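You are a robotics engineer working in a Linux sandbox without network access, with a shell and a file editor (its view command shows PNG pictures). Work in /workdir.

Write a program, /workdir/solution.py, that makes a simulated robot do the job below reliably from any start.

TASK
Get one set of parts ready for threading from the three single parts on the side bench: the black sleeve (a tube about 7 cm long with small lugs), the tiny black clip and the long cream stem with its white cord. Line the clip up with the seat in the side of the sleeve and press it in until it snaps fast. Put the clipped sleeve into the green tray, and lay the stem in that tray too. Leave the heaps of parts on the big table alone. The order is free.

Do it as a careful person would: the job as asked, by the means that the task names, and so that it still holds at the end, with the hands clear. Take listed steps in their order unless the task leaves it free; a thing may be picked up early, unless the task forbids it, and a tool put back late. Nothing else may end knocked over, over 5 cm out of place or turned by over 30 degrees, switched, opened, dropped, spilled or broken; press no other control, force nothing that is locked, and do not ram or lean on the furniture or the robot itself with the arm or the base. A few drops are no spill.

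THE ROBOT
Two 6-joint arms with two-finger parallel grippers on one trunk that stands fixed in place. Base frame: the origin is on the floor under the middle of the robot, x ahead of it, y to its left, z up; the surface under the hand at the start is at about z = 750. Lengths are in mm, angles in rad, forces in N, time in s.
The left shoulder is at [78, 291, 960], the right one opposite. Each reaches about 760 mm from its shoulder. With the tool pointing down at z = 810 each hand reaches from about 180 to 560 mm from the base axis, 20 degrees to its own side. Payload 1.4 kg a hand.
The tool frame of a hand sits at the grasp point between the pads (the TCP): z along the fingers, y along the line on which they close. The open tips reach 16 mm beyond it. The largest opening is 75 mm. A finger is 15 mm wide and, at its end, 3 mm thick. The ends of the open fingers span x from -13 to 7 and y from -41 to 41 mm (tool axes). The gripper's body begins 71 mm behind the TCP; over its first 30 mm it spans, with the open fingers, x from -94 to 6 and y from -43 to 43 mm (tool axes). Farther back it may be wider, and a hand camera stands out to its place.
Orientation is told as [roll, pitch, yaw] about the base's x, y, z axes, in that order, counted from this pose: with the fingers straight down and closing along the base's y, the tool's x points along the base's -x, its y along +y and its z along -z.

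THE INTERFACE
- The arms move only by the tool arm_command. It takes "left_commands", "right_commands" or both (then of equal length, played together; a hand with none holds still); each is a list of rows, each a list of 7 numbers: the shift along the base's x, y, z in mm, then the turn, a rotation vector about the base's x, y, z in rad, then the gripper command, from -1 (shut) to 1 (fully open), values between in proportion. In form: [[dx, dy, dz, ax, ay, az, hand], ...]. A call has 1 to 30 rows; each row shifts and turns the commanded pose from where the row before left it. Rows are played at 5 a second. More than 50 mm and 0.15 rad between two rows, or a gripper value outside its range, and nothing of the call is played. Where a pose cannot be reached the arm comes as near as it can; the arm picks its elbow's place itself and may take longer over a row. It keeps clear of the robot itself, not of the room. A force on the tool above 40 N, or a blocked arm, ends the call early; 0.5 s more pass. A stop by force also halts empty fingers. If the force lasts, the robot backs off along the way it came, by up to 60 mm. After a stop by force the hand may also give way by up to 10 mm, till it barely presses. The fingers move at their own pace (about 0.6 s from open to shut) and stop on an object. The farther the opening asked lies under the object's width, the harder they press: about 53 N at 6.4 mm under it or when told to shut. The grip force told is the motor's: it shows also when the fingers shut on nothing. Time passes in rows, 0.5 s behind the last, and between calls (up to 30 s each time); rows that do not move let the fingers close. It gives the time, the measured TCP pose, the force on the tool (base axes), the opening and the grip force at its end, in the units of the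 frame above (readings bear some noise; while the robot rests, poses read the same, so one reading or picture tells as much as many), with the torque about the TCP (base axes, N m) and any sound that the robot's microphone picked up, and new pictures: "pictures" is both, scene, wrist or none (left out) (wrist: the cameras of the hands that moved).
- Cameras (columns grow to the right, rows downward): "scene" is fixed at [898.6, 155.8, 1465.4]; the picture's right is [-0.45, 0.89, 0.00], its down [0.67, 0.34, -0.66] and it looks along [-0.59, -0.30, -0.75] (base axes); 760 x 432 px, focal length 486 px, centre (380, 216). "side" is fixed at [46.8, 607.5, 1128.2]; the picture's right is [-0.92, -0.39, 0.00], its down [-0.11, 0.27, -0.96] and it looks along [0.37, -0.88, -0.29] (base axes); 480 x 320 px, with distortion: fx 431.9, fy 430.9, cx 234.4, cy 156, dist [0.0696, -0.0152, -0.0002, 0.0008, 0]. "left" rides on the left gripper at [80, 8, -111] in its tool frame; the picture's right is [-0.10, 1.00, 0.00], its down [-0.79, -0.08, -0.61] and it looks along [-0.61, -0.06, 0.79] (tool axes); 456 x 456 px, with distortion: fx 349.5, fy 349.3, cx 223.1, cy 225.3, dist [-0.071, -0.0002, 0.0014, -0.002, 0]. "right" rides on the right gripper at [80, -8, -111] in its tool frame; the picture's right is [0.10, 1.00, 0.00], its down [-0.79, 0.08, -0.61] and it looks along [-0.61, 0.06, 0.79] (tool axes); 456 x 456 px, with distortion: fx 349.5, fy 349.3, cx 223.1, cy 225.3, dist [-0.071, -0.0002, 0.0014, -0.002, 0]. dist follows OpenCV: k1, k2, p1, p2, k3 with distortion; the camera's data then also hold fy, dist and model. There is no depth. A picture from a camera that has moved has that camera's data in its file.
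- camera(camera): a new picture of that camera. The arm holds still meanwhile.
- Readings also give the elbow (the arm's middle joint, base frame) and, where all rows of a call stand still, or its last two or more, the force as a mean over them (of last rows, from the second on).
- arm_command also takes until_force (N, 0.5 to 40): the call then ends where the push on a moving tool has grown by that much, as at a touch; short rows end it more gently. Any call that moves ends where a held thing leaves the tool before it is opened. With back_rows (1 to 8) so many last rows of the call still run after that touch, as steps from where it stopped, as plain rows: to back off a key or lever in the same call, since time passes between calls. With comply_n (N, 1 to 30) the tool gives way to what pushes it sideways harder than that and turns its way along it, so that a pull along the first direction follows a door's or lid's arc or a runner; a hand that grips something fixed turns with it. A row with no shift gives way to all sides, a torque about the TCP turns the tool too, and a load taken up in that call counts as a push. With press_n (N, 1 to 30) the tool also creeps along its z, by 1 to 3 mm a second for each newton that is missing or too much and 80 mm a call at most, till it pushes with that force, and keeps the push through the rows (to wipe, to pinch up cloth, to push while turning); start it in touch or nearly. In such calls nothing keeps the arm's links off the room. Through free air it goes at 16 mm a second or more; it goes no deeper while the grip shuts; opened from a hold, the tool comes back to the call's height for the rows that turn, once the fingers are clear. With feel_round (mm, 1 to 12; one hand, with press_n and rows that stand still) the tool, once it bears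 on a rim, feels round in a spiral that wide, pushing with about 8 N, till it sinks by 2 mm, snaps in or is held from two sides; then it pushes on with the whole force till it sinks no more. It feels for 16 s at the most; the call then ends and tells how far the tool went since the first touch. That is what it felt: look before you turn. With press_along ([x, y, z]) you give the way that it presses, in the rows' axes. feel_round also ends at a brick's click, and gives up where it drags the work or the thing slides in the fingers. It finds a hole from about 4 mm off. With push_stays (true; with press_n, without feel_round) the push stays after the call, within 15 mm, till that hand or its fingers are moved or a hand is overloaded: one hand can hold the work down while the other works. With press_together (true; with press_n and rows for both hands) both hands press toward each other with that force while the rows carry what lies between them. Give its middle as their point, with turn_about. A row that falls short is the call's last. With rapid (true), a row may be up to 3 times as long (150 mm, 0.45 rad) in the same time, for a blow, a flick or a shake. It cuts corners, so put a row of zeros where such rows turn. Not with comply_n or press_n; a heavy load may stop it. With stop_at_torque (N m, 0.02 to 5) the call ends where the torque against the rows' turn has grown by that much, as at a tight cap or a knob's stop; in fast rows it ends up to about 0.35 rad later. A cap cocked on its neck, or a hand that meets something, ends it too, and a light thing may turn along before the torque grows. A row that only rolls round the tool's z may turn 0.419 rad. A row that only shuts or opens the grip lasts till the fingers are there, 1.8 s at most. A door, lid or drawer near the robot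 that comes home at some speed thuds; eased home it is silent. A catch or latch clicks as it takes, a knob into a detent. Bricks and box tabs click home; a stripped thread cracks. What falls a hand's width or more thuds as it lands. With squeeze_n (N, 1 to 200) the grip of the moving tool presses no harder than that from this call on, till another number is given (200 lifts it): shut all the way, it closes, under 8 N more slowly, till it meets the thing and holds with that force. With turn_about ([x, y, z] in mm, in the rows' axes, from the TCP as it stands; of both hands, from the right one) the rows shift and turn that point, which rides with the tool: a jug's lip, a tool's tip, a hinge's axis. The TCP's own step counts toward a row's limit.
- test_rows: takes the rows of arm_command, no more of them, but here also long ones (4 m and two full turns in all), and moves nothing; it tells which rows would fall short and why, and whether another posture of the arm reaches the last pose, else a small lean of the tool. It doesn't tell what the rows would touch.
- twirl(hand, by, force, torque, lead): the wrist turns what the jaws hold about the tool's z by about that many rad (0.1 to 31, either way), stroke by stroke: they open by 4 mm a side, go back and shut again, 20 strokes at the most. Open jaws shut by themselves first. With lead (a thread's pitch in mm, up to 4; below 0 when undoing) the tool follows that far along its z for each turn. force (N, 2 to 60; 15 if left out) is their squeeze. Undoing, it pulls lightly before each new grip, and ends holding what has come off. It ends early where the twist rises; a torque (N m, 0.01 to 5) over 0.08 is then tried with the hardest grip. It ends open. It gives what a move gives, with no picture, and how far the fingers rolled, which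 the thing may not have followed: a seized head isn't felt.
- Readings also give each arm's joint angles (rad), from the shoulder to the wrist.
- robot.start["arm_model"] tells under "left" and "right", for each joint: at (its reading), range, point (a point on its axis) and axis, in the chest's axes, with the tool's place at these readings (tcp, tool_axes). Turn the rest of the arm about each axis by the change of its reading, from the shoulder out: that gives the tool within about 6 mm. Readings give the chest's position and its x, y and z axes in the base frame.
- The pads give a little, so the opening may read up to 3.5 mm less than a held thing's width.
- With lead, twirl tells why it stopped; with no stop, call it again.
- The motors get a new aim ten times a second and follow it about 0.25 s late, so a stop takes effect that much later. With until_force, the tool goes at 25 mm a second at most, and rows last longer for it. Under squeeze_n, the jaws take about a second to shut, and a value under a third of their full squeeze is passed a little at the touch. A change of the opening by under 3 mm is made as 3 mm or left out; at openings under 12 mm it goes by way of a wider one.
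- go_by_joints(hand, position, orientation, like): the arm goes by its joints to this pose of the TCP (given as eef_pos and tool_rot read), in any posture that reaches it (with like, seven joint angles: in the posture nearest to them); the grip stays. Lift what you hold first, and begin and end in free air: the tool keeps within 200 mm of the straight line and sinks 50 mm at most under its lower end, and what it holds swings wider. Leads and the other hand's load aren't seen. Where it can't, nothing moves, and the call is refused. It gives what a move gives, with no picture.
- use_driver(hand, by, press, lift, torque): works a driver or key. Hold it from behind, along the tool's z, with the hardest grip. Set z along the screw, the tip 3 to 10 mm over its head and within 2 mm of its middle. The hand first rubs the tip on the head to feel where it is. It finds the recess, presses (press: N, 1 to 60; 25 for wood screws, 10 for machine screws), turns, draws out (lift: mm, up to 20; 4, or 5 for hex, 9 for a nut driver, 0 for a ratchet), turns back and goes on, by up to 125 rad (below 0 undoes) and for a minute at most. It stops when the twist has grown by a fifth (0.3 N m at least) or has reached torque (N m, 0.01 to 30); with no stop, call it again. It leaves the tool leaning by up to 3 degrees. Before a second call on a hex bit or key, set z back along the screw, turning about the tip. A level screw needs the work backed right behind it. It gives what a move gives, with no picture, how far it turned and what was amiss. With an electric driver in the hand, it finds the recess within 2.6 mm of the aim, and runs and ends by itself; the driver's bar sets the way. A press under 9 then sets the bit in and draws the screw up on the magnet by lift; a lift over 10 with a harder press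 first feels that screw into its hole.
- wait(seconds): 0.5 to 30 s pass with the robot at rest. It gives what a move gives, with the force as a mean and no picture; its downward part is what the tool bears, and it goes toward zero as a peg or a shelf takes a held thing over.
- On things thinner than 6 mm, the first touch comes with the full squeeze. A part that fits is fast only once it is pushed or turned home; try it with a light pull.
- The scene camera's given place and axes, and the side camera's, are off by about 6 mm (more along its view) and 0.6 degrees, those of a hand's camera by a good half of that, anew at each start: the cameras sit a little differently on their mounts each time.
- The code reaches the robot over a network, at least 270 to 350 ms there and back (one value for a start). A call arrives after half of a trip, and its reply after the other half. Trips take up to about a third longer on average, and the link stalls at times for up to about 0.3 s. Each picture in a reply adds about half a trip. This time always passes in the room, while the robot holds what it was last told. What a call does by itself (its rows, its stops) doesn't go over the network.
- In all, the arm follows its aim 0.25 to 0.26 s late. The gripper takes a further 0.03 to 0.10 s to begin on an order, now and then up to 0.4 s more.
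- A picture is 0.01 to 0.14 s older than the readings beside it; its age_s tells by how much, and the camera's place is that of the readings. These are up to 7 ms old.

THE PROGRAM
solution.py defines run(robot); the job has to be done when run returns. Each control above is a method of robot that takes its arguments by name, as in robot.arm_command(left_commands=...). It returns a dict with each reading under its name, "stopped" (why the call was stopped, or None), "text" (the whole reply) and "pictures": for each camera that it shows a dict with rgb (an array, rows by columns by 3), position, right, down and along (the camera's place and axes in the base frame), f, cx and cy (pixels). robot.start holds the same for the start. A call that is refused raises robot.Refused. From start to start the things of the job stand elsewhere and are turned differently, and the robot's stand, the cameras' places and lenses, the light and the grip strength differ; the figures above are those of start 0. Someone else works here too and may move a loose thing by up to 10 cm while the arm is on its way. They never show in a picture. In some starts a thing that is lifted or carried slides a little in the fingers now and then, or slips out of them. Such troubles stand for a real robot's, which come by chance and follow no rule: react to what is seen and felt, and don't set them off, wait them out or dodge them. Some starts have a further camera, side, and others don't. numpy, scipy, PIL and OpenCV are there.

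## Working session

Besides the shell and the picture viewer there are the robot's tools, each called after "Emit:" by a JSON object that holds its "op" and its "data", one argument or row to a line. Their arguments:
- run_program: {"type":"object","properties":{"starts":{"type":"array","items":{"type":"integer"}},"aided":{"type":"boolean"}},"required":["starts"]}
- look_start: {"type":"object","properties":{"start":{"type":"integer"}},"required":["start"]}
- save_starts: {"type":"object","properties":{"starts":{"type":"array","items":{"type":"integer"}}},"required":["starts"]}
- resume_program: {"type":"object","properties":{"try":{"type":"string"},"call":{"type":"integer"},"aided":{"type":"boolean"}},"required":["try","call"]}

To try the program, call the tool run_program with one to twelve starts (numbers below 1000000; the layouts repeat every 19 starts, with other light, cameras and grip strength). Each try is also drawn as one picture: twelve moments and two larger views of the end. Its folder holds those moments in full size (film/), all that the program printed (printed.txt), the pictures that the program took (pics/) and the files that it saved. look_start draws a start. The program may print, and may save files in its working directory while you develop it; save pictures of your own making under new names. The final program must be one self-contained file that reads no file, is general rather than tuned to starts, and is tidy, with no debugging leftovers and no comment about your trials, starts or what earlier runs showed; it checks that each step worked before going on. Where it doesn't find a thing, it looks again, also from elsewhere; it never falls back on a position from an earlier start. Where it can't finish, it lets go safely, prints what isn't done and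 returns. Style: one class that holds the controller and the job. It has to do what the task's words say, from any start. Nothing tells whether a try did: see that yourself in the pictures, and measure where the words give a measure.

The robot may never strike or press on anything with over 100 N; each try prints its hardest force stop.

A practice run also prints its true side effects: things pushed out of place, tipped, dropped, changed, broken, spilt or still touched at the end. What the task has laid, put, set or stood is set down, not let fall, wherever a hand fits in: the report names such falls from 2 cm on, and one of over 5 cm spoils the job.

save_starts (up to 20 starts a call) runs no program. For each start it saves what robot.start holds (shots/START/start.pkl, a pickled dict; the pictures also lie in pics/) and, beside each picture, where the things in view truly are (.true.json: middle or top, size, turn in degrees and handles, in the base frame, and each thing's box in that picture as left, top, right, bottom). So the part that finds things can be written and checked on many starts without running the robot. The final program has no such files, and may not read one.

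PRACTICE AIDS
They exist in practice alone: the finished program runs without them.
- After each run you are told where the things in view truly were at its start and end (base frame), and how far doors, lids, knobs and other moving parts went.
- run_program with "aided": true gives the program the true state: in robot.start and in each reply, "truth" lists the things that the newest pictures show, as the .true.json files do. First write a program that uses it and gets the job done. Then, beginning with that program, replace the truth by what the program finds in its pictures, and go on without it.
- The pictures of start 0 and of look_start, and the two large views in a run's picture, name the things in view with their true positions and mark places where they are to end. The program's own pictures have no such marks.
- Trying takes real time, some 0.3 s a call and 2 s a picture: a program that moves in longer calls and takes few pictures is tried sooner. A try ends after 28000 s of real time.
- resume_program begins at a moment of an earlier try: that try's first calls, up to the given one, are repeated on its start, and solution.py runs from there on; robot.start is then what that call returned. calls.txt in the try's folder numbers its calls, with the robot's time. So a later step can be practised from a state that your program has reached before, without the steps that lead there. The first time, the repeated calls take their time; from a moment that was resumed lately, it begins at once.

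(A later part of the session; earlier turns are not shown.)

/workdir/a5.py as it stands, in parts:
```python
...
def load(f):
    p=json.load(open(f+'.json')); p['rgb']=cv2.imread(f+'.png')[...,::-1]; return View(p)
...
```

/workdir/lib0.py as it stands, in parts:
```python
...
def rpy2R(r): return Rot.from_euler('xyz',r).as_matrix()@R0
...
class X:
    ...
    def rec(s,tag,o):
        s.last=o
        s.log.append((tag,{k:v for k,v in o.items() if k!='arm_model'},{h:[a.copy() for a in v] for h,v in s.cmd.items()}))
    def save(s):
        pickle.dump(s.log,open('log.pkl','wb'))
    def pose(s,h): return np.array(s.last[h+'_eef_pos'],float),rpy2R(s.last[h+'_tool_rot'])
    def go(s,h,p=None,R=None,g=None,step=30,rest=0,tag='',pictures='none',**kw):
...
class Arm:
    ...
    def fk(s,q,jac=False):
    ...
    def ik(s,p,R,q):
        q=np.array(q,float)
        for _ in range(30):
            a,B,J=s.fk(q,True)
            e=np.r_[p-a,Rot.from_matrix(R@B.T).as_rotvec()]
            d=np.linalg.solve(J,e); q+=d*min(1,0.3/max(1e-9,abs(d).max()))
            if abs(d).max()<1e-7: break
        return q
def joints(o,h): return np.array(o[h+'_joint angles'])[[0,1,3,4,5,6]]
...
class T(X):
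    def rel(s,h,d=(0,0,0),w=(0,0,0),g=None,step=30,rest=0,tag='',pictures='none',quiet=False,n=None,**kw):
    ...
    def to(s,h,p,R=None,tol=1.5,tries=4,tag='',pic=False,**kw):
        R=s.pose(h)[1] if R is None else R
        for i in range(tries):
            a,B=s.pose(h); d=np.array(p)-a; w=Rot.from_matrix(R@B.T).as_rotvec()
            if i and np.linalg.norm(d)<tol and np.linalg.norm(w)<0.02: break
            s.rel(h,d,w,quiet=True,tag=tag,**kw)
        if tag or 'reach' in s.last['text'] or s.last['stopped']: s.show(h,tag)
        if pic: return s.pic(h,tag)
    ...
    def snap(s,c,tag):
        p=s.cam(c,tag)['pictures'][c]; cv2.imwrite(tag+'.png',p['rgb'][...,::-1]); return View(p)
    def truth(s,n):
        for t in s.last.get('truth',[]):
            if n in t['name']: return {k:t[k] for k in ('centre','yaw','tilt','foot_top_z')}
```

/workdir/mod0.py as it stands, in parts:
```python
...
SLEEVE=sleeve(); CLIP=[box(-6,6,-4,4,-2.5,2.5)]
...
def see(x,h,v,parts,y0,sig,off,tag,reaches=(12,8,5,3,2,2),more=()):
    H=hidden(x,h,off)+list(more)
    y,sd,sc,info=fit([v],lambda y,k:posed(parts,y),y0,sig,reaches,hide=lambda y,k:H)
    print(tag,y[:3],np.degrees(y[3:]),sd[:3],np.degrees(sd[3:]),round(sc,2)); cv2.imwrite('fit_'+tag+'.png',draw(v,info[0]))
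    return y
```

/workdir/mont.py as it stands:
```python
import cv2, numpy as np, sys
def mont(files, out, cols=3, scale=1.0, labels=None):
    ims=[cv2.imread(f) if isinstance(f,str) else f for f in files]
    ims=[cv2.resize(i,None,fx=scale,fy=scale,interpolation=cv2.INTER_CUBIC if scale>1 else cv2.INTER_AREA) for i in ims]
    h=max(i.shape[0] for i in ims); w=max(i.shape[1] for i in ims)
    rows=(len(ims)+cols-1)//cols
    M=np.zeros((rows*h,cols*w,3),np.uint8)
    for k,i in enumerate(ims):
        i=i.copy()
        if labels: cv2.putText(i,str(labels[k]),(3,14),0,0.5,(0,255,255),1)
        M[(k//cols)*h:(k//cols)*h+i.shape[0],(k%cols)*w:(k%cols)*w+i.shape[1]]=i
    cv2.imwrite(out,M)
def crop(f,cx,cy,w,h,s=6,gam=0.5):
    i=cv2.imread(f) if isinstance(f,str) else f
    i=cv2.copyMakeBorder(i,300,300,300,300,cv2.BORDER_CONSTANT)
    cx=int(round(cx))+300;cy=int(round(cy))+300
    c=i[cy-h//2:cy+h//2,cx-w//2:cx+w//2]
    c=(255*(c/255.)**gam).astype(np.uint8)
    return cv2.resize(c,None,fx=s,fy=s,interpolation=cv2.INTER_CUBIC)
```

Emit:
{"op": "resume_program", "data": {
  "try": "runs/009_start0",
  "call": 61,
  "aided": true
}}

```text
start 0: the program ran to its end; ended at 92 s after 8 calls; force stops 1, the hardest at 42 N; side effects: clip is still touched; picture: runs/010_start0/film.png
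truly, at the start (base frame, mm): spare black sleeve middle [294.0, -32.0, 758.0], turned -39.0 degrees; green tray middle [575.0, -173.0, 776.0], turned 2.0 degrees; spare stem middle [439.0, -74.0, 754.0], turned 10.0 degrees; loose clip middle [330.0, 70.0, 752.0], turned 180.0 degrees; stem's tied cord middle [339.0, -191.0, 752.0]
truly, at the end (base frame, mm): spare black sleeve middle [292.0, -37.0, 758.0], turned -39.0 degrees; green tray middle [575.0, -173.0, 776.0], turned 2.0 degrees; spare stem middle [439.0, -74.0, 754.0], turned 10.0 degrees; loose clip middle [296.0, -32.0, 834.0], turned -37.0 degrees; stem's tied cord middle [339.0, -191.0, 752.0]
dn r 82.6 [297.4, -32.9, 781.3] [ -1.2   2.4 140. ] F [-5.9, -3.5, 25.5] gap 6.9 13.5
    {'centre': [297.0, -29.0, 768.0], 'yaw': -38.0, 'tilt': 1, 'foot_top_z': [765.0, 770.0]} {'centre': [295.0, -27.0, 758.0], 'yaw': -39.0, 'tilt': 0, 'foot_top_z': [750.0, 767.0]}
dn r 83.8 [297.1, -33.9, 778.2] [ -0.8   2.6 140.1] F [-6.4, -4.3, 31.6] gap 6.5 45.9
    {'centre': [297.0, -29.0, 768.0], 'yaw': -37.0, 'tilt': 1, 'foot_top_z': [765.0, 770.0]} {'centre': [295.0, -27.0, 758.0], 'yaw': -39.0, 'tilt': 0, 'foot_top_z': [750.0, 767.0]}
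dn r 85.1 [297.3, -33.8, 777.2] [ -0.6   3.  140.1] F [-9.2, -5.8, 33.6] gap 6.5 45.8
    {'centre': [297.0, -29.0, 768.0], 'yaw': -37.0, 'tilt': 2, 'foot_top_z': [765.0, 770.0]} {'centre': [296.0, -27.0, 758.0], 'yaw': -39.0, 'tilt': 0, 'foot_top_z': [750.0, 767.0]}
dn r 86.5 [294.4, -42.1, 783.9] [  1.2   4.5 140.2] F [-1.4, -1.4, 4.8] gap 6.3 45.6 stops so far: 1, the hardest at 42 N stopped in row 1 (right hand): the force on the tool passed its limit at 42 N (the readings are from after the stop); the commanded pose is now the measured one
    {'centre': [293.0, -39.0, 769.0], 'yaw': -37.0, 'tilt': 4, 'foot_top_z': [766.0, 771.0]} {'centre': [292.0, -37.0, 758.0], 'yaw': -39.0, 'tilt': 1, 'foot_top_z': [750.0, 767.0]}
up r 87.8 [294.5, -40.8, 790.5] [  0.8   3.9 140.1] F [-0.3, 0.8, -2.3] gap 6.3 46.3 stops so far: 1, the hardest at 42 N
    {'centre': [293.0, -37.0, 774.0], 'yaw': -37.0, 'tilt': 3, 'foot_top_z': [772.0, 777.0]} {'centre': [292.0, -37.0, 758.0], 'yaw': -39.0, 'tilt': 0, 'foot_top_z': [750.0, 767.0]}
up r 89.1 [296.1, -38.2, 812.8] [ -0.1   3.8 140.1] F [0.2, 1.5, -1.8] gap 6.3 45.9 stops so far: 1, the hardest at 42 N
    {'centre': [295.0, -34.0, 796.0], 'yaw': -37.0, 'tilt': 3, 'foot_top_z': [794.0, 799.0]} {'centre': [292.0, -37.0, 758.0], 'yaw': -39.0, 'tilt': 0, 'foot_top_z': [750.0, 767.0]}
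up r 90.4 [296.4, -39.0, 831.6] [  0.    3.8 140.1] F [-0.8, 0.6, -2.4] gap 6.3 45.8 stops so far: 1, the hardest at 42 N
    {'centre': [295.0, -35.0, 815.0], 'yaw': -37.0, 'tilt': 3, 'foot_top_z': [813.0, 818.0]} {'centre': [292.0, -37.0, 758.0], 'yaw': -39.0, 'tilt': 0, 'foot_top_z': [750.0, 767.0]}
up r 91.6 [297.9, -36.9, 850.4] [  0.2   3.8 140.1] F [-1.5, -1.9, -2.6] gap 6.3 45.1 stops so far: 1, the hardest at 42 N
    {'centre': [296.0, -32.0, 834.0], 'yaw': -37.0, 'tilt': 3, 'foot_top_z': [831.0, 837.0]} {'centre': [292.0, -37.0, 758.0], 'yaw': -39.0, 'tilt': 0, 'foot_top_z': [750.0, 767.0]}
```

```bash
cd /workdir; cat > look0.py <<'EOF'
def look(x,h,tgt,yaw,pitch,dist,up,tag,n=3):
    R=rpy2R([0,pitch,yaw])
    cam=np.array([80,8 if h=='left' else -8,-111.]); a=np.array([-.61,-.06 if h=='left' else .06,.79]); dn=np.array([-.79,0,-.61])
    v=a-dn*up; v/=np.linalg.norm(v)
    p=np.array(tgt)-R@(cam+v*dist)
    p[2]=max(p[2],770)
    x.to(h,x.pose(h)[0]*[1,1,0]+[0,0,830],tries=1)
    x.to(h,p*[1,1,0]+[0,0,830],R,tries=1)
    x.to(h,p+[0,0,10],R,tries=1)
    x.to(h,p,R,tag=tag,pic=True)
    for k in range(n): x.snap(h,tag+str(k))
EOF
cat > e7.py <<'EOF'
def run(robot):
    x=T(robot); h='right'
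    look(x,h,[294,-30,768],0.89,-0.55,75,0.42,'a')
    look(x,h,[294,-30,768],0.89,-0.9,75,0.35,'b')
    look(x,h,[294,-30,768],-0.68,-0.6,80,0.4,'c')
    look(x,h,[294,-30,768],-0.68,-0.1,120,0.5,'d')
    x.save()
EOF
cat lib0.py fit0.py mod0.py look0.py e7.py > solution.py
```

```text
(no output)
```

Emit:
{"op": "resume_program", "data": {
  "try": "runs/009_start0",
  "call": 66,
  "aided": true
}}

```text
start 0: the program ran to its end; ended at 128 s after 35 calls; force stops 0; side effects: none; picture: runs/011_start0/film.png
truly, at the start (base frame, mm): spare black sleeve middle [294.0, -32.0, 758.0], turned -39.0 degrees; green tray middle [575.0, -173.0, 776.0], turned 2.0 degrees; spare stem middle [439.0, -74.0, 754.0], turned 10.0 degrees; loose clip middle [330.0, 70.0, 752.0], turned 180.0 degrees; stem's tied cord middle [339.0, -191.0, 752.0]
truly, at the end (base frame, mm): spare black sleeve middle [293.0, -29.0, 758.0], turned -39.0 degrees; green tray middle [575.0, -173.0, 776.0], turned 2.0 degrees; spare stem middle [439.0, -74.0, 754.0], turned 10.0 degrees; loose clip middle [294.0, -30.0, 768.0], turned -38.0 degrees; stem's tied cord middle [339.0, -191.0, 752.0]
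a r 96.9 [335.5, 28.5, 770.1] [  0.1 -31.7  51. ] F [-4.3, -3.7, 1.6] gap 74.8 0.0
b r 106.4 [332.5, 23.9, 787.5] [  0.  -51.8  51. ] F [-2.1, -0.9, 2.1] gap 74.8 0.0
c r 116.6 [348.7, -70.1, 774.0] [  0.2 -34.2 -39.2] F [0.7, 0.7, 1.6] gap 74.8 0.1
d r 125.0 [339.0, -63.1, 779.5] [  0.   -5.8 -39. ] F [-1.5, -0.5, 1.3] gap 74.8 0.1
```

```bash
cd /workdir; python3 -c "
from mont import *
d='runs/011_start0/'
def avg(t): return np.mean([cv2.imread(d+t+k+'.png') for k in ('','0','1','2')],0)
mont([crop(avg(t),228,90,200,160,4,0.45) for t in 'abcd'],'v/a.png',2)
"
```

```text
(no output)
```

View /workdir/v/a.png

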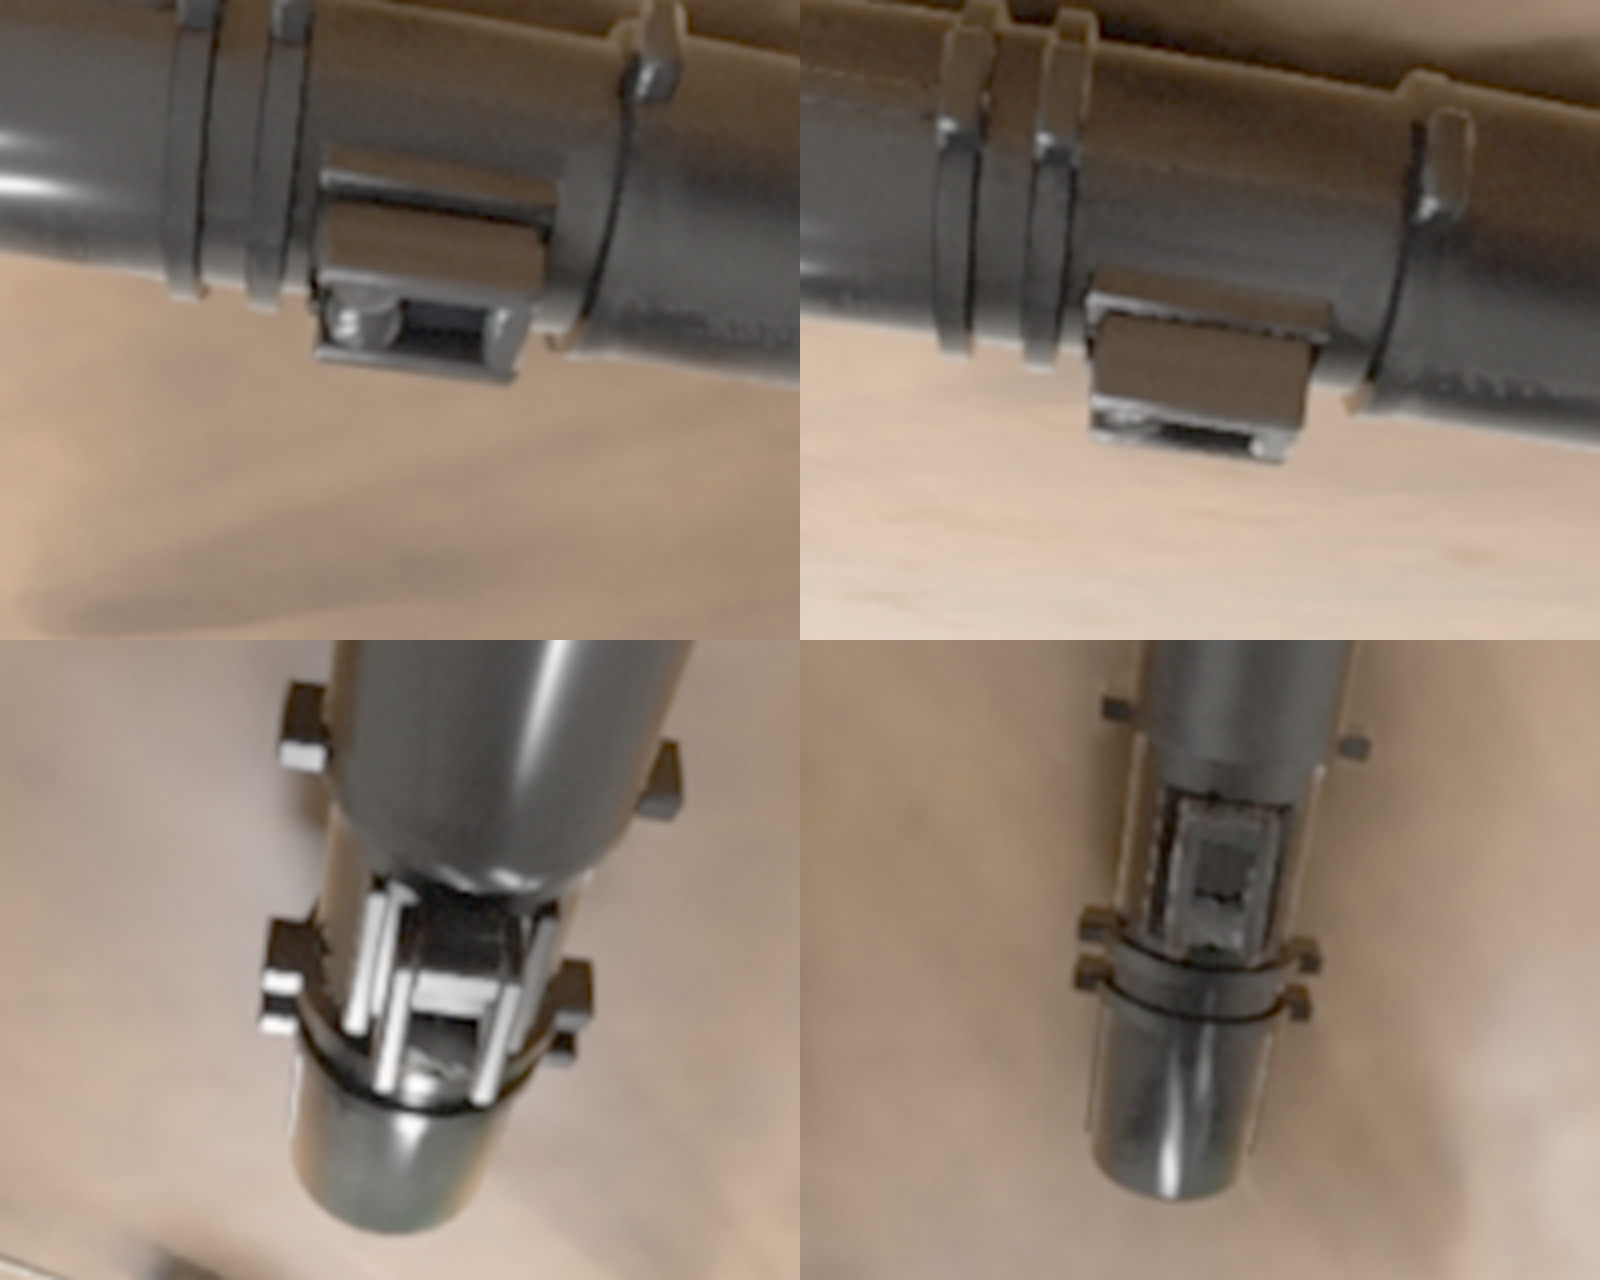

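```bash
cd /workdir; cat > e7.py <<'EOF'
def run(robot):
    x=T(robot); h='right'
    off=np.array([-2.07,-3.89,1.75]); tip=off+[1.4,0,16]
    v=x.to(h,[298,-30,800],rpy2R([0,0,np.radians(139)]),g=-1,pic=True,tag='a')
    y=np.array([295,-29,758.0,0,0,np.radians(-41)])
    for i,hh in enumerate((8,4,4)):
        y=see(x,h,v,SLEEVE,y,[8,8,0,.03,.03,.1],off,'g',(15,10,8,5,3,2,2))
        Rs=Rot.from_euler('xyz',y[3:]).as_matrix(); top=y[:3]+Rs@[2,0,12]
        p,R=x.pose(h); print('tip in sleeve',Rs.T@(p+R@tip-y[:3]))
        v=x.to(h,top+[0,0,hh]-R@tip,R,pic=True,tag=f'h{i}',tol=0.7)
    for i in range(13):
        x.rel(h,[0,0,-5],tag='dn',pictures='wrist'); print('   ',x.truth('clip'),x.truth('sleeve')['centre'])
    x.save()
EOF
cat lib0.py fit0.py mod0.py look0.py e7.py > solution.py
```

```text
(no output)
```

Emit:
{"op": "resume_program", "data": {
  "try": "runs/009_start0",
  "call": 66,
  "aided": true
}}

```text
start 0: the program ran to its end; ended at 122 s after 28 calls; force stops 0; side effects: none; picture: runs/012_start0/film.png
truly, at the start (base frame, mm): spare black sleeve middle [294.0, -32.0, 758.0], turned -39.0 degrees; green tray middle [575.0, -173.0, 776.0], turned 2.0 degrees; spare stem middle [439.0, -74.0, 754.0], turned 10.0 degrees; loose clip middle [330.0, 70.0, 752.0], turned 180.0 degrees; stem's tied cord middle [339.0, -191.0, 752.0]
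truly, at the end (base frame, mm): spare black sleeve middle [263.0, -66.0, 758.0], turned -46.0 degrees; green tray middle [575.0, -173.0, 776.0], turned 2.0 degrees; spare stem middle [439.0, -74.0, 754.0], turned 10.0 degrees; loose clip middle [264.0, -67.0, 767.0], turned -44.0 degrees; stem's tied cord middle [339.0, -191.0, 752.0]
8.0, 'tilt': 0, 'foot_top_z': [765.0, 770.0]} [293.0, -29.0, 758.0]
dn r 107.2 [295.2, -31.9, 787.2] [  0.4   0.3 139.2] F [-0.8, -1.5, 3.4] gap 0.0 40.7
    {'centre': [295.0, -30.0, 768.0], 'yaw': -38.0, 'tilt': 1, 'foot_top_z': [765.0, 770.0]} [293.0, -29.0, 758.0]
dn r 108.5 [295.6, -31.7, 786.9] [  0.3   0.4 139.2] F [-2.0, -2.0, 6.9] gap 0.0 40.7
    {'centre': [295.0, -29.0, 768.0], 'yaw': -38.0, 'tilt': 1, 'foot_top_z': [765.0, 770.0]} [293.0, -28.0, 758.0]
dn r 109.9 [296.6, -31.6, 786.2] [  0.2   0.5 139.1] F [-2.5, -2.7, 8.6] gap 0.0 40.9
    {'centre': [296.0, -29.0, 768.0], 'yaw': -38.0, 'tilt': 2, 'foot_top_z': [765.0, 770.0]} [294.0, -28.0, 758.0]
dn r 111.2 [297.7, -31.8, 785.8] [  0.    1.1 139. ] F [-1.6, -2.0, 12.2] gap 0.0 40.5
    {'centre': [297.0, -29.0, 768.0], 'yaw': -38.0, 'tilt': 3, 'foot_top_z': [765.0, 770.0]} [295.0, -28.0, 758.0]
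dn r 112.5 [299.1, -30.1, 785.1] [ -0.5   1.6 139. ] F [-2.0, -2.2, 14.7] gap 0.0 40.7 heard: snap
    {'centre': [298.0, -28.0, 767.0], 'yaw': -37.0, 'tilt': 9, 'foot_top_z': [764.0, 770.0]} [296.0, -27.0, 759.0]
dn r 113.7 [301.5, -25.2, 766.5] [ -1.3   1.3 139.1] F [-0.1, 2.3, 6.3] gap 0.0 40.4
    {'centre': [259.0, -73.0, 767.0], 'yaw': -45.0, 'tilt': 26, 'foot_top_z': [763.0, 771.0]} [260.0, -69.0, 760.0]
dn r 115.0 [301.3, -25.0, 766.2] [ -1.3   1.3 139.2] F [-0.5, -0.8, 10.1] gap 0.0 40.7
    {'centre': [264.0, -67.0, 767.0], 'yaw': -44.0, 'tilt': 0, 'foot_top_z': [764.0, 769.0]} [263.0, -66.0, 758.0]
dn r 116.2 [301.4, -25.0, 766.1] [ -1.3   1.3 139.1] F [-0.9, -0.1, 10.7] gap 0.0 40.5
    {'centre': [264.0, -67.0, 767.0], 'yaw': -44.0, 'tilt': 0, 'foot_top_z': [764.0, 769.0]} [263.0, -66.0, 758.0]
dn r 117.5 [301.6, -25.0, 765.8] [ -1.3   1.3 139.1] F [-3.3, -3.1, 13.7] gap 0.0 40.5
    {'centre': [264.0, -67.0, 767.0], 'yaw': -44.0, 'tilt': 0, 'foot_top_z': [764.0, 769.0]} [263.0, -66.0, 758.0]
dn r 118.8 [301.6, -24.9, 765.5] [ -1.3   1.4 139.1] F [-3.9, -3.0, 17.7] gap 0.0 41.6
    {'centre': [264.0, -67.0, 767.0], 'yaw': -44.0, 'tilt': 0, 'foot_top_z': [764.0, 769.0]} [263.0, -66.0, 758.0]
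dn r 120.1 [301.5, -24.9, 765.3] [ -1.3   1.5 139.1] F [-3.9, -3.4, 20.3] gap 0.0 40.7
    {'centre': [264.0, -67.0, 767.0], 'yaw': -44.0, 'tilt': 0, 'foot_top_z': [764.0, 769.0]} [263.0, -66.0, 758.0]
dn r 121.4 [301.5, -25.0, 765.0] [ -1.3   1.6 139.2] F [-5.6, -3.7, 24.7] gap 0.0 41.1
    {'centre': [264.0, -67.0, 767.0], 'yaw': -44.0, 'tilt': 0, 'foot_top_z': [764.0, 769.0]} [263.0, -66.0, 758.0]
```

```bash
cd /workdir
cat > e8.py <<'EOF'
def run(robot):
    x=X(robot); h='right'
    import io,contextlib
    with contextlib.redirect_stdout(io.StringIO()):
        x.go('left',[250,420,980])
        P=np.array([330,-10,810.]); R=rpy2R([0,0,0.7])
        x.go(h,P,R,rest=2,g=-0.89)
        rg=np.random.RandomState(0)
        A=Arm(robot.start['arm_model'][h],np.array(robot.start['chest position']))
        q0=A.ik(P,R,joints(x.last,h))
        for i in range(120):
            x.go(h,*A.fk(q0+rg.uniform(-1,1,6)*[.012,.02,.02,.02,.02,.02]),tag='rand',rest=0)
            if i%4==0: x.go(h,tag='zero')
        for i in range(25):
            q=q0+rg.uniform(-1,1,6)*[.012,.02,.02,.02,.02,.02]
            am=np.array([.015,.03,.025,.025,.025,.025]); N=10
            seq=[q+am*(1-k/N)*(-1)**k for k in range(N+1)]
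            rows=[]; p0,R0_=x.cmd[h]
            for s in seq:
                p,Q=A.fk(s); rows.append([*(p-p0),*Rot.from_matrix(Q@R0_.T).as_rotvec(),-0.89]); p0,R0_=p,Q
            o=robot.arm_command(right_commands=[[float(a) for a in r] for r in rows]); x.cmd[h]=[p0,R0_]; x.rec('dith',o)
        x.go(h,[350,20,790],R,rest=2); x.go(h,[350,20,760],R,rest=2)
        for i in range(40):
            d=rg.uniform(-1,1,3)*[4,4,20]+[0,0,-25]; w=rg.uniform(-1,1,3)*0.04
            x.go(h,np.array([350,20,767])+d,Rot.from_rotvec(w).as_matrix()@R,tag='press',rest=5)
    x.save()
EOF
cat lib0.py e8.py > solution.py
```

```text
(no output)
```

Emit:
{"op": "run_program", "data": {
  "starts": [0,3]
}}

```text
start 0: the program crashed; ended at 173 s after 153 calls; force stops 0; side effects: none; picture: runs/013_start0/film.png
truly, at the start (base frame, mm): spare black sleeve middle [294.0, -32.0, 758.0], turned -39.0 degrees; green tray middle [575.0, -173.0, 776.0], turned 2.0 degrees; spare stem middle [439.0, -74.0, 754.0], turned 10.0 degrees; loose clip middle [330.0, 70.0, 752.0], turned 180.0 degrees; stem's tied cord middle [339.0, -191.0, 752.0]
truly, at the end (base frame, mm): spare black sleeve middle [294.0, -32.0, 758.0], turned -39.0 degrees; green tray middle [575.0, -173.0, 776.0], turned 2.0 degrees; spare stem middle [439.0, -74.0, 754.0], turned 10.0 degrees; loose clip middle [330.0, 70.0, 752.0], turned 180.0 degrees; stem's tied cord middle [339.0, -191.0, 752.0]
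Traceback (most recent call last):
  File "solution.py", line 134, in run
    o=robot.arm_command(right_commands=[[float(a) for a in r] for r in rows]); x.cmd[h]=[p0,R0_]; x.rec('dith',o)
Refused: row 2 steps farther than a row can; nothing moved

start 3: the program crashed; ended at 174 s after 153 calls; force stops 0; side effects: none; picture: runs/013_start3/film.png
truly, at the start (base frame, mm): spare black sleeve middle [334.0, 154.0, 758.0], turned 30.0 degrees; green tray middle [525.0, -123.0, 776.0], turned 2.0 degrees; spare stem middle [389.0, -24.0, 754.0], turned 10.0 degrees; loose clip middle [280.0, 120.0, 752.0], turned 180.0 degrees; stem's tied cord middle [289.0, -141.0, 752.0]
truly, at the end (base frame, mm): spare black sleeve middle [334.0, 154.0, 758.0], turned 30.0 degrees; green tray middle [525.0, -123.0, 776.0], turned 2.0 degrees; spare stem middle [389.0, -24.0, 754.0], turned 10.0 degrees; loose clip middle [280.0, 120.0, 752.0], turned 180.0 degrees; stem's tied cord middle [289.0, -141.0, 752.0]
Traceback (most recent call last):
  File "solution.py", line 134, in run
    o=robot.arm_command(right_commands=[[float(a) for a in r] for r in rows]); x.cmd[h]=[p0,R0_]; x.rec('dith',o)
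Refused: row 2 steps farther than a row can; nothing moved
```

```bash
cd /workdir; sed -i "s/am=np.array(\[.015,.03,.025,.025,.025,.025\])/am=np.array([.012,.025,.02,-.02,.02,-.02])/" e8.py; cat lib0.py e8.py > solution.py
```

```text
(no output)
```

Emit:
{"op": "run_program", "data": {
  "starts": [0,3],
  "aided": true
}}

```text
start 0: the program ran to its end; ended at 338 s after 219 calls; force stops 0; side effects: none; picture: runs/014_start0/film.png
truly, at the start (base frame, mm): spare black sleeve middle [294.0, -32.0, 758.0], turned -39.0 degrees; green tray middle [575.0, -173.0, 776.0], turned 2.0 degrees; spare stem middle [439.0, -74.0, 754.0], turned 10.0 degrees; loose clip middle [330.0, 70.0, 752.0], turned 180.0 degrees; stem's tied cord middle [339.0, -191.0, 752.0]
truly, at the end (base frame, mm): spare black sleeve middle [294.0, -32.0, 758.0], turned -39.0 degrees; green tray middle [575.0, -173.0, 776.0], turned 2.0 degrees; spare stem middle [439.0, -74.0, 754.0], turned 10.0 degrees; loose clip middle [330.0, 70.0, 752.0], turned 180.0 degrees; stem's tied cord middle [339.0, -191.0, 752.0]

start 3: the program ran to its end; ended at 338 s after 219 calls; force stops 1, the hardest at 40 N; side effects: none; picture: runs/014_start3/film.png
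truly, at the start (base frame, mm): spare black sleeve middle [334.0, 154.0, 758.0], turned 30.0 degrees; green tray middle [525.0, -123.0, 776.0], turned 2.0 degrees; spare stem middle [389.0, -24.0, 754.0], turned 10.0 degrees; loose clip middle [280.0, 120.0, 752.0], turned 180.0 degrees; stem's tied cord middle [289.0, -141.0, 752.0]
truly, at the end (base frame, mm): spare black sleeve middle [334.0, 154.0, 758.0], turned 30.0 degrees; green tray middle [525.0, -123.0, 776.0], turned 2.0 degrees; spare stem middle [389.0, -24.0, 754.0], turned 10.0 degrees; loose clip middle [280.0, 120.0, 752.0], turned 180.0 degrees; stem's tied cord middle [289.0, -141.0, 752.0]
```

```bash
cd /workdir; cat > a8.py <<'EOF'
from lib0 import *
np.set_printoptions(linewidth=200,suppress=True,precision=2)
from scipy.optimize import least_squares
h='right'
for s in (0,3):
    L=pickle.load(open(f'runs/014_start{s}/log.pkl','rb'))
    st=pickle.load(open(f'shots/{s}/start.pkl','rb'))
    A=Arm(st['arm_model'][h],np.array(st['chest position']))
    tags=np.array([l[0] for l in L]); QC=[];QM=[];PM=[];PC=[]
    for tag,o,c in L:
        q=joints(o,h); QC.append(A.ik(*c[h],q)); QM.append(A.ik(np.array(o[h+'_eef_pos']),rpy2R(o[h+'_tool_rot']),q)); PM.append(o[h+'_eef_pos']); PC.append(c[h][0])
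    QC,QM,PM,PC=map(np.array,(QC,QM,PM,PC)); QC*=1e3; QM*=1e3
    I=np.nonzero(tags=='rand')[0]; pred=np.zeros((len(I),6))
    for j in range(6):
        f=lambda p: np.clip(QM[I-1,j],QC[I,j]+p[0]-p[1],QC[I,j]+p[0]+p[1])-QM[I,j]
        r=least_squares(f,[0,5]); pred[:,j]=r.fun
        Xm=np.c_[QC[I,j]-QM[I-1,j],np.ones(len(I))]; b,*_=np.linalg.lstsq(Xm,QM[I,j]-QM[I-1,j],rcond=None)
        print(s,j,'bias,band',r.x,'res',r.fun.std().round(2),'linear',b,(Xm@b-QM[I,j]+QM[I-1,j]).std().round(2))
    J=A.fk(QM[I[0]]/1e3,True)[2]
    print('cart res',(pred@J.T/1e3).std(0)[:3],'raw',(PM[I]-PC[I]).std(0))
    Z=np.nonzero(tags=='zero')[0]; print('zero move',(PM[Z]-PM[Z-1]).std(0))
    D=np.nonzero(tags=='dith')[0]; print('dither',(PM[D]-PC[D]).mean(0),(PM[D]-PC[D]).std(0),(QM[D]-QC[D]).mean(0),(QM[D]-QC[D]).std(0))
    P=np.nonzero(tags=='press')[0]
    F=np.array([np.r_[L[i][1][h+'_mean force'],L[i][1][h+'_moment']] for i in P]); T_=[]
    for i,f in zip(P,F):
        J=A.fk(QM[i]/1e3,True)[2].copy(); J[:3]/=1e3; T_.append(J.T@f)
    T_=np.array(T_); E=(QM[P]-QC[P])/1e3
    for j in range(6):
        Xm=np.c_[E[:,j],np.ones(len(P))]; b,*_=np.linalg.lstsq(Xm,T_[:,j],rcond=None); print('kp',j,b,(Xm@b-T_[:,j]).std().round(2),T_[:,j].std().round(2))
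EOF
python3 a8.py
```

```text
0 0 bias,band [-0.12  3.65] res 2.0 linear [ 0.62 -0.01] 1.62
0 1 bias,band [ 1.74 13.86] res 2.89 linear [0.24 0.37] 3.26
0 2 bias,band [5.11 6.08] res 6.09 linear [0.66 3.  ] 6.0
0 3 bias,band [-1.99  3.27] res 4.65 linear [ 0.79 -1.62] 4.48
0 4 bias,band [0.29 4.73] res 2.15 linear [ 0.72 -0.27] 2.32
0 5 bias,band [-0.42  4.53] res 2.44 linear [ 0.72 -0.26] 2.52
cart res [1.18 1.21 1.42] raw [2.2  2.3  4.16]
zero move [0.29 0.36 0.4 ]
dither [-0.06 -0.36 -0.66] [0.91 0.95 1.43] [-0.51  1.9  -0.2   0.33 -0.2  -0.91] [1.49 2.99 6.13 4.74 1.42 2.43]
kp 0 [36.68 -0.08] 0.16 0.21
kp 1 [60.92 -0.6 ] 1.38 1.92
kp 2 [78.06 -0.06] 1.23 1.76
kp 3 [2.38 0.53] 1.18 1.18
kp 4 [5.34 0.04] 0.06 0.08
kp 5 [ 5.95 -0.01] 0.04 0.06
3 0 bias,band [-0.36  4.08] res 1.98 linear [ 0.59 -0.06] 1.67
3 1 bias,band [ 3.73 14.52] res 2.16 linear [0.2 0.8] 2.21
3 2 bias,band [1.44 5.32] res 4.03 linear [0.69 0.78] 4.24
3 3 bias,band [-2.74  3.97] res 3.29 linear [ 0.77 -2.  ] 3.4
3 4 bias,band [0.82 4.49] res 2.42 linear [0.71 0.03] 2.17
3 5 bias,band [-1.51  3.42] res 2.3 linear [ 0.79 -1.05] 2.33
cart res [0.85 0.89 0.86] raw [2.25 2.35 4.21]
zero move [0.25 0.3  0.26]
dither [ 0.34 -0.32 -1.6 ] [0.64 0.76 1.32] [-0.7   4.74 -1.23 -1.25  0.79 -1.26] [1.18 2.76 3.77 3.24 1.57 2.04]Traceback (most recent call last):
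  File "/workdir/a8.py", line 24, in <module>
    F=np.array([np.r_[L[i][1][h+'_mean force'],L[i][1][h+'_moment']] for i in P]); T_=[]
                      ~~~~~~~^^^^^^^^^^^^^^^^^
KeyError: 'right_mean force'
```

```bash
cd /workdir; cat > a8b.py <<'EOF'
exec(open('a8.py').read().split("    I=np.nonzero")[0].replace('(0,3)','(0,)'))
Z=np.nonzero(tags=='zero')[0]
for z in Z[:14]: print((PM[z]-PM[z-1]).round(1),(QM[z]-QM[z-1]).round(1),(QC[z]-QM[z-1]).round(0))
I=np.nonzero(tags=='rand')[0]
for j in(1,2,3):
    u=QC[I,j]-QM[I-1,j]; e=QM[I,j]-QC[I,j]; o=np.argsort(u)
    print(j,' '.join(f'{a:.0f}:{b:.0f}' for a,b in zip(u[o][::2],e[o][::2])))
E=QM[I]-QC[I]; print(np.corrcoef(E.T))
EOF
python3 a8b.py
```

```text
[-0.5 -0.2 -0.5] [ 0.5  0.9  0.9  0.2 -0.2 -0.5] [-3. 16. -4.  5. -1. -7.]
[ 0.1  0.2 -0.1] [ 0.2  1.  -1.3  0.3 -0.   0.2] [ -6.   1. -27.  16.   1.  -9.]
[0.1 0.1 0. ] [-0.   0.5 -1.   0.4  0.  -0. ] [-1. -7. -2. -8.  9. -3.]
[0.1 0.  0. ] [-0.2  0.3 -0.5  0.2 -0.  -0.2] [ 1.  4.  5. -6. -7. -7.]
[ 0.1 -0.1  0. ] [-0.3 -0.   0.  -0.  -0.  -0.3] [  1. -11.  -3.   2.   8.  -2.]
[-0.1 -0.1 -0.1] [ 0.  -0.4  1.1 -0.7 -0.   0. ] [ 3. -8.  1.  3. -2.  2.]
[0.  0.1 0.1] [ 0.2  0.1 -0.6  0.5 -0.   0.2] [  4.   6. -14.  11.   2.   7.]
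[ 0.   0.2 -0.2] [ 0.3  0.9 -0.7 -0.2  0.   0.3] [  3.   5. -28.   4.   1.  -5.]
[-0.1 -0.1  0. ] [ 0.  -0.5  1.  -0.4 -0.   0. ] [-1. 11. -7.  4. -7.  0.]
[ 0.1  0.  -0.1] [-0.9  0.2  0.1 -0.5 -2.  -0.9] [-3. -1. -5. -1.  5.  2.]
[0.  0.2 0.2] [ 0.4 -0.7  0.3 -0.5  0.1  0.4] [  6. -12.   3.  -5.   2.  -2.]
[-0.2  0.  -0.2] [ 0.2  1.7 -1.9  2.2 -0.2  0.2] [ 1. 13.  1.  8. -3. -4.]
[-0.2 -0.3 -0.4] [-0.3  1.2 -0.1  0.9 -0.2  0.7] [-2.  6. -2.  7. -2. -4.]
[0.1 0.1 0. ] [-0.8  0.3 -0.6  0.1 -2.  -0.8] [ -1. -13.  -4.   7.  -6.   5.]
1 -30:21 -26:17 -24:19 -23:18 -22:20 -20:14 -19:11 -19:18 -18:12 -17:13 -16:16 -16:13 -15:12 -15:13 -14:14 -13:13 -12:10 -12:10 -11:8 -11:11 -9:10 -9:7 -9:10 -8:8 -8:7 -6:8 -6:6 -5:5 -4:2 -3:1 -2:4 -1:1 -0:0 1:-6 1:-2 2:-1 3:-2 5:-5 6:-5 6:-6 8:-8 8:-9 10:-9 11:-11 12:-10 12:-10 13:-11 13:-13 14:-12 14:-13 15:-13 15:-13 15:-8 16:-12 17:-12 19:-16 19:-16 21:-15 22:-13 26:-9
2 -48:27 -38:28 -35:27 -29:17 -27:14 -26:6 -26:10 -25:3 -21:6 -20:2 -19:1 -19:18 -17:3 -15:3 -14:7 -13:14 -13:12 -13:9 -12:8 -12:6 -11:10 -11:1 -9:9 -8:7 -7:6 -6:10 -6:6 -6:1 -5:2 -5:4 -4:3 -3:-1 -3:4 -2:-2 -1:3 -1:4 0:0 1:4 1:1 2:-2 2:1 3:2 3:-3 5:2 5:-0 5:-3 7:-4 8:4 8:-7 9:-0 10:0 11:-10 12:-3 14:-7 15:-2 16:0 19:-15 20:15 23:-5 27:20
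3 -34:6 -29:0 -28:6 -25:7 -24:-2 -22:-5 -20:-1 -17:-0 -15:0 -15:6 -14:-3 -13:1 -12:8 -11:-0 -10:-5 -8:5 -8:2 -8:6 -8:4 -7:6 -7:5 -6:5 -6:1 -4:-5 -3:-9 -2:4 -1:4 0:3 1:-2 1:1 4:-2 4:-4 4:0 6:-1 6:-2 7:-11 7:4 8:-5 8:-5 9:-4 9:4 10:-4 11:-8 11:-2 12:3 13:1 14:-7 15:-1 16:-6 21:-4 21:1 21:-10 22:-2 24:-16 25:-9 25:-6 25:-5 29:-18 32:-13 35:-2
[[ 1.    0.    0.09 -0.08  0.04  0.12]
 [ 0.    1.   -0.23  0.18  0.09 -0.09]
 [ 0.09 -0.23  1.   -0.43  0.06  0.05]
 [-0.08  0.18 -0.43  1.    0.12  0.01]
 [ 0.04  0.09  0.06  0.12  1.    0.04]
 [ 0.12 -0.09  0.05  0.01  0.04  1.  ]]
```

```bash
cd /workdir; cat > e9.py <<'EOF'
def run(robot):
    x=X(robot); h='right'
    import io,contextlib
    def jgo(A,seq,tag):
        rows=[]; p0,R0_=x.cmd[h]
        for s in seq:
            p,Q=A.fk(s); rows.append([*(p-p0),*Rot.from_matrix(Q@R0_.T).as_rotvec(),-0.89]); p0,R0_=p,Q
        o=robot.arm_command(right_commands=[[float(a) for a in r] for r in rows]); x.cmd[h]=[p0,R0_]; x.rec(tag,o)
    with contextlib.redirect_stdout(io.StringIO()):
        x.go('left',[250,420,980])
        P=np.array([330,-10,810.]); R=rpy2R([0,0,0.7])
        x.go(h,P,R,rest=2,g=-0.89)
        rg=np.random.RandomState(0)
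        A=Arm(robot.start['arm_model'][h],np.array(robot.start['chest position']))
        q0=A.ik(P,R,joints(x.last,h)); qc=q0
        for i in range(80):
            q=q0+rg.uniform(-1,1,6)*[.012,.025,.03,.02,.02,.02]
            jgo(A,np.linspace(qc,q,9)[1:],'rand'); qc=q
        for j in (1,2,3):
            jgo(A,np.linspace(qc,q0,9)[1:],'back'); qc=q0
            for k in list(range(1,11))+list(range(9,-11,-1))+list(range(-9,1)):
                q=q0.copy(); q[j]+=k*0.004
                jgo(A,np.linspace(qc,q,3)[1:],f'j{j}'); qc=q
    x.save()
EOF
cat lib0.py e9.py > solution.py
```

```text
(no output)
```

Emit:
{"op": "run_program", "data": {
  "starts": [0,3],
  "aided": true
}}

```text
start 0: the program ran to its end; ended at 371 s after 205 calls; force stops 0; side effects: none; picture: runs/015_start0/film.png
truly, at the start (base frame, mm): spare black sleeve middle [294.0, -32.0, 758.0], turned -39.0 degrees; green tray middle [575.0, -173.0, 776.0], turned 2.0 degrees; spare stem middle [439.0, -74.0, 754.0], turned 10.0 degrees; loose clip middle [330.0, 70.0, 752.0], turned 180.0 degrees; stem's tied cord middle [339.0, -191.0, 752.0]
truly, at the end (base frame, mm): spare black sleeve middle [294.0, -32.0, 758.0], turned -39.0 degrees; green tray middle [575.0, -173.0, 776.0], turned 2.0 degrees; spare stem middle [439.0, -74.0, 754.0], turned 10.0 degrees; loose clip middle [330.0, 70.0, 752.0], turned 180.0 degrees; stem's tied cord middle [339.0, -191.0, 752.0]

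start 3: the program ran to its end; ended at 372 s after 205 calls; force stops 0; side effects: none; picture: runs/015_start3/film.png
truly, at the start (base frame, mm): spare black sleeve middle [334.0, 154.0, 758.0], turned 30.0 degrees; green tray middle [525.0, -123.0, 776.0], turned 2.0 degrees; spare stem middle [389.0, -24.0, 754.0], turned 10.0 degrees; loose clip middle [280.0, 120.0, 752.0], turned 180.0 degrees; stem's tied cord middle [289.0, -141.0, 752.0]
truly, at the end (base frame, mm): spare black sleeve middle [334.0, 154.0, 758.0], turned 30.0 degrees; green tray middle [525.0, -123.0, 776.0], turned 2.0 degrees; spare stem middle [389.0, -24.0, 754.0], turned 10.0 degrees; loose clip middle [280.0, 120.0, 752.0], turned 180.0 degrees; stem's tied cord middle [289.0, -141.0, 752.0]
```

```bash
cd /workdir; cat > a9.py <<'EOF'
src=open('a8.py').read().split("    Z=np.nonzero")[0].replace('014','015')
exec(src+'''
    u=QC[I,2]-QM[I-1,2]; e=QM[I,2]-QC[I,2]; o=np.argsort(u)
    print(' '.join(f'{a:.0f}:{b:.0f}' for a,b in zip(u[o][::2],e[o][::2])))
    for j in(1,2,3):
        K=np.nonzero(tags==f'j{j}')[0]; print(j,' '.join(f'{a:.0f}' for a in QM[K,j]-QC[K[-1],j]))
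''')
EOF
python3 a9.py
```

```text
0 0 bias,band [-3.48  3.6 ] res 2.37 linear [ 0.64 -1.95] 2.26
0 1 bias,band [ 9.01 13.66] res 3.39 linear [0.42 3.77] 4.17
0 2 bias,band [-12.15   4.38] res 7.76 linear [  0.81 -10.06] 7.35
0 3 bias,band [5.18 2.43] res 4.75 linear [0.83 4.25] 4.45
0 4 bias,band [-1.72  4.96] res 2.62 linear [ 0.71 -1.36] 2.59
0 5 bias,band [-5.86  5.64] res 3.39 linear [ 0.65 -3.39] 2.89
cart res [1.53 1.18 1.42] raw [2.28 1.94 3.97]
-52:5 -34:-12 -26:-8 -22:0 -21:-1 -19:0 -16:-8 -14:-13 -12:-11 -8:-15 -6:5 -4:2 -1:-6 0:-2 2:-19 2:-7 5:-16 11:-9 13:-9 15:-18 17:-1 19:-9 20:-1 21:-19 22:-18 23:-22 24:-25 26:-13 27:-14 30:-23 32:3 33:-25 35:-9 36:-15 39:-9 41:-14 44:-24 49:-21 50:-21 53:-22
1 9 11 11 17 17 29 28 33 33 41 43 41 42 41 40 38 38 33 31 24 21 21 13 10 2 1 0 -3 -18 -17 -17 -17 -17 -17 -17 -16 -15 -10 -4 -3
2 -14 -9 -6 -2 -0 9 12 19 22 21 21 20 6 3 3 -2 -2 -1 -13 -16 -21 -28 -28 -40 -43 -40 -44 -54 -63 -63 -65 -62 -59 -55 -45 -43 -42 -31 -30 -20
3 6 6 11 17 25 33 33 39 46 47 47 42 43 44 33 33 17 20 20 12 5 5 -1 -1 -9 -15 -15 -23 -27 -27 -29 -29 -27 -20 -18 -10 -9 -11 2 -1
3 0 bias,band [-2.63  3.83] res 2.25 linear [ 0.62 -1.6 ] 2.07
3 1 bias,band [10.2 14.6] res 3.09 linear [0.35 3.4 ] 3.89
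3 2 bias,band [-13.97   5.41] res 7.79 linear [  0.79 -11.08] 7.67
3 3 bias,band [5.01 3.75] res 4.55 linear [0.77 4.06] 4.13
3 4 bias,band [0.1  5.11] res 2.27 linear [ 0.71 -0.28] 2.52
3 5 bias,band [-4.69  3.37] res 2.72 linear [ 0.78 -3.45] 2.68
cart res [1.45 1.25 1.34] raw [2.24 2.03 4.08]
-50:3 -36:-11 -26:1 -17:-24 -16:2 -13:-21 -13:-8 -11:-17 -9:-9 -8:5 -4:-16 -0:-3 2:-7 3:-4 4:-14 7:-9 9:-2 10:-15 12:-16 13:-16 15:-13 21:-18 23:-8 23:-23 24:-19 24:-17 26:-21 28:-24 29:-9 30:-1 33:-19 35:-25 36:-22 37:-22 41:-28 43:-31 43:-16 46:-0 56:-26 60:-22
1 14 14 14 19 19 25 25 27 36 38 37 38 37 38 36 37 36 36 35 31 27 19 16 15 8 -5 -5 -4 -13 -15 -17 -17 -16 -17 -16 -15 -13 -11 -6 4
2 -16 -13 -13 -7 3 9 8 14 18 20 20 13 10 7 4 -3 -3 -12 -15 -20 -21 -32 -35 -34 -40 -48 -54 -57 -69 -69 -70 -65 -66 -52 -45 -45 -45 -36 -29 -21
3 13 12 23 24 23 29 37 37 37 46 48 49 38 38 30 31 26 26 19 15 4 3 -1 -2 -9 -11 -14 -19 -26 -28 -28 -30 -27 -29 -20 -21 -7 -9 -8 2
```

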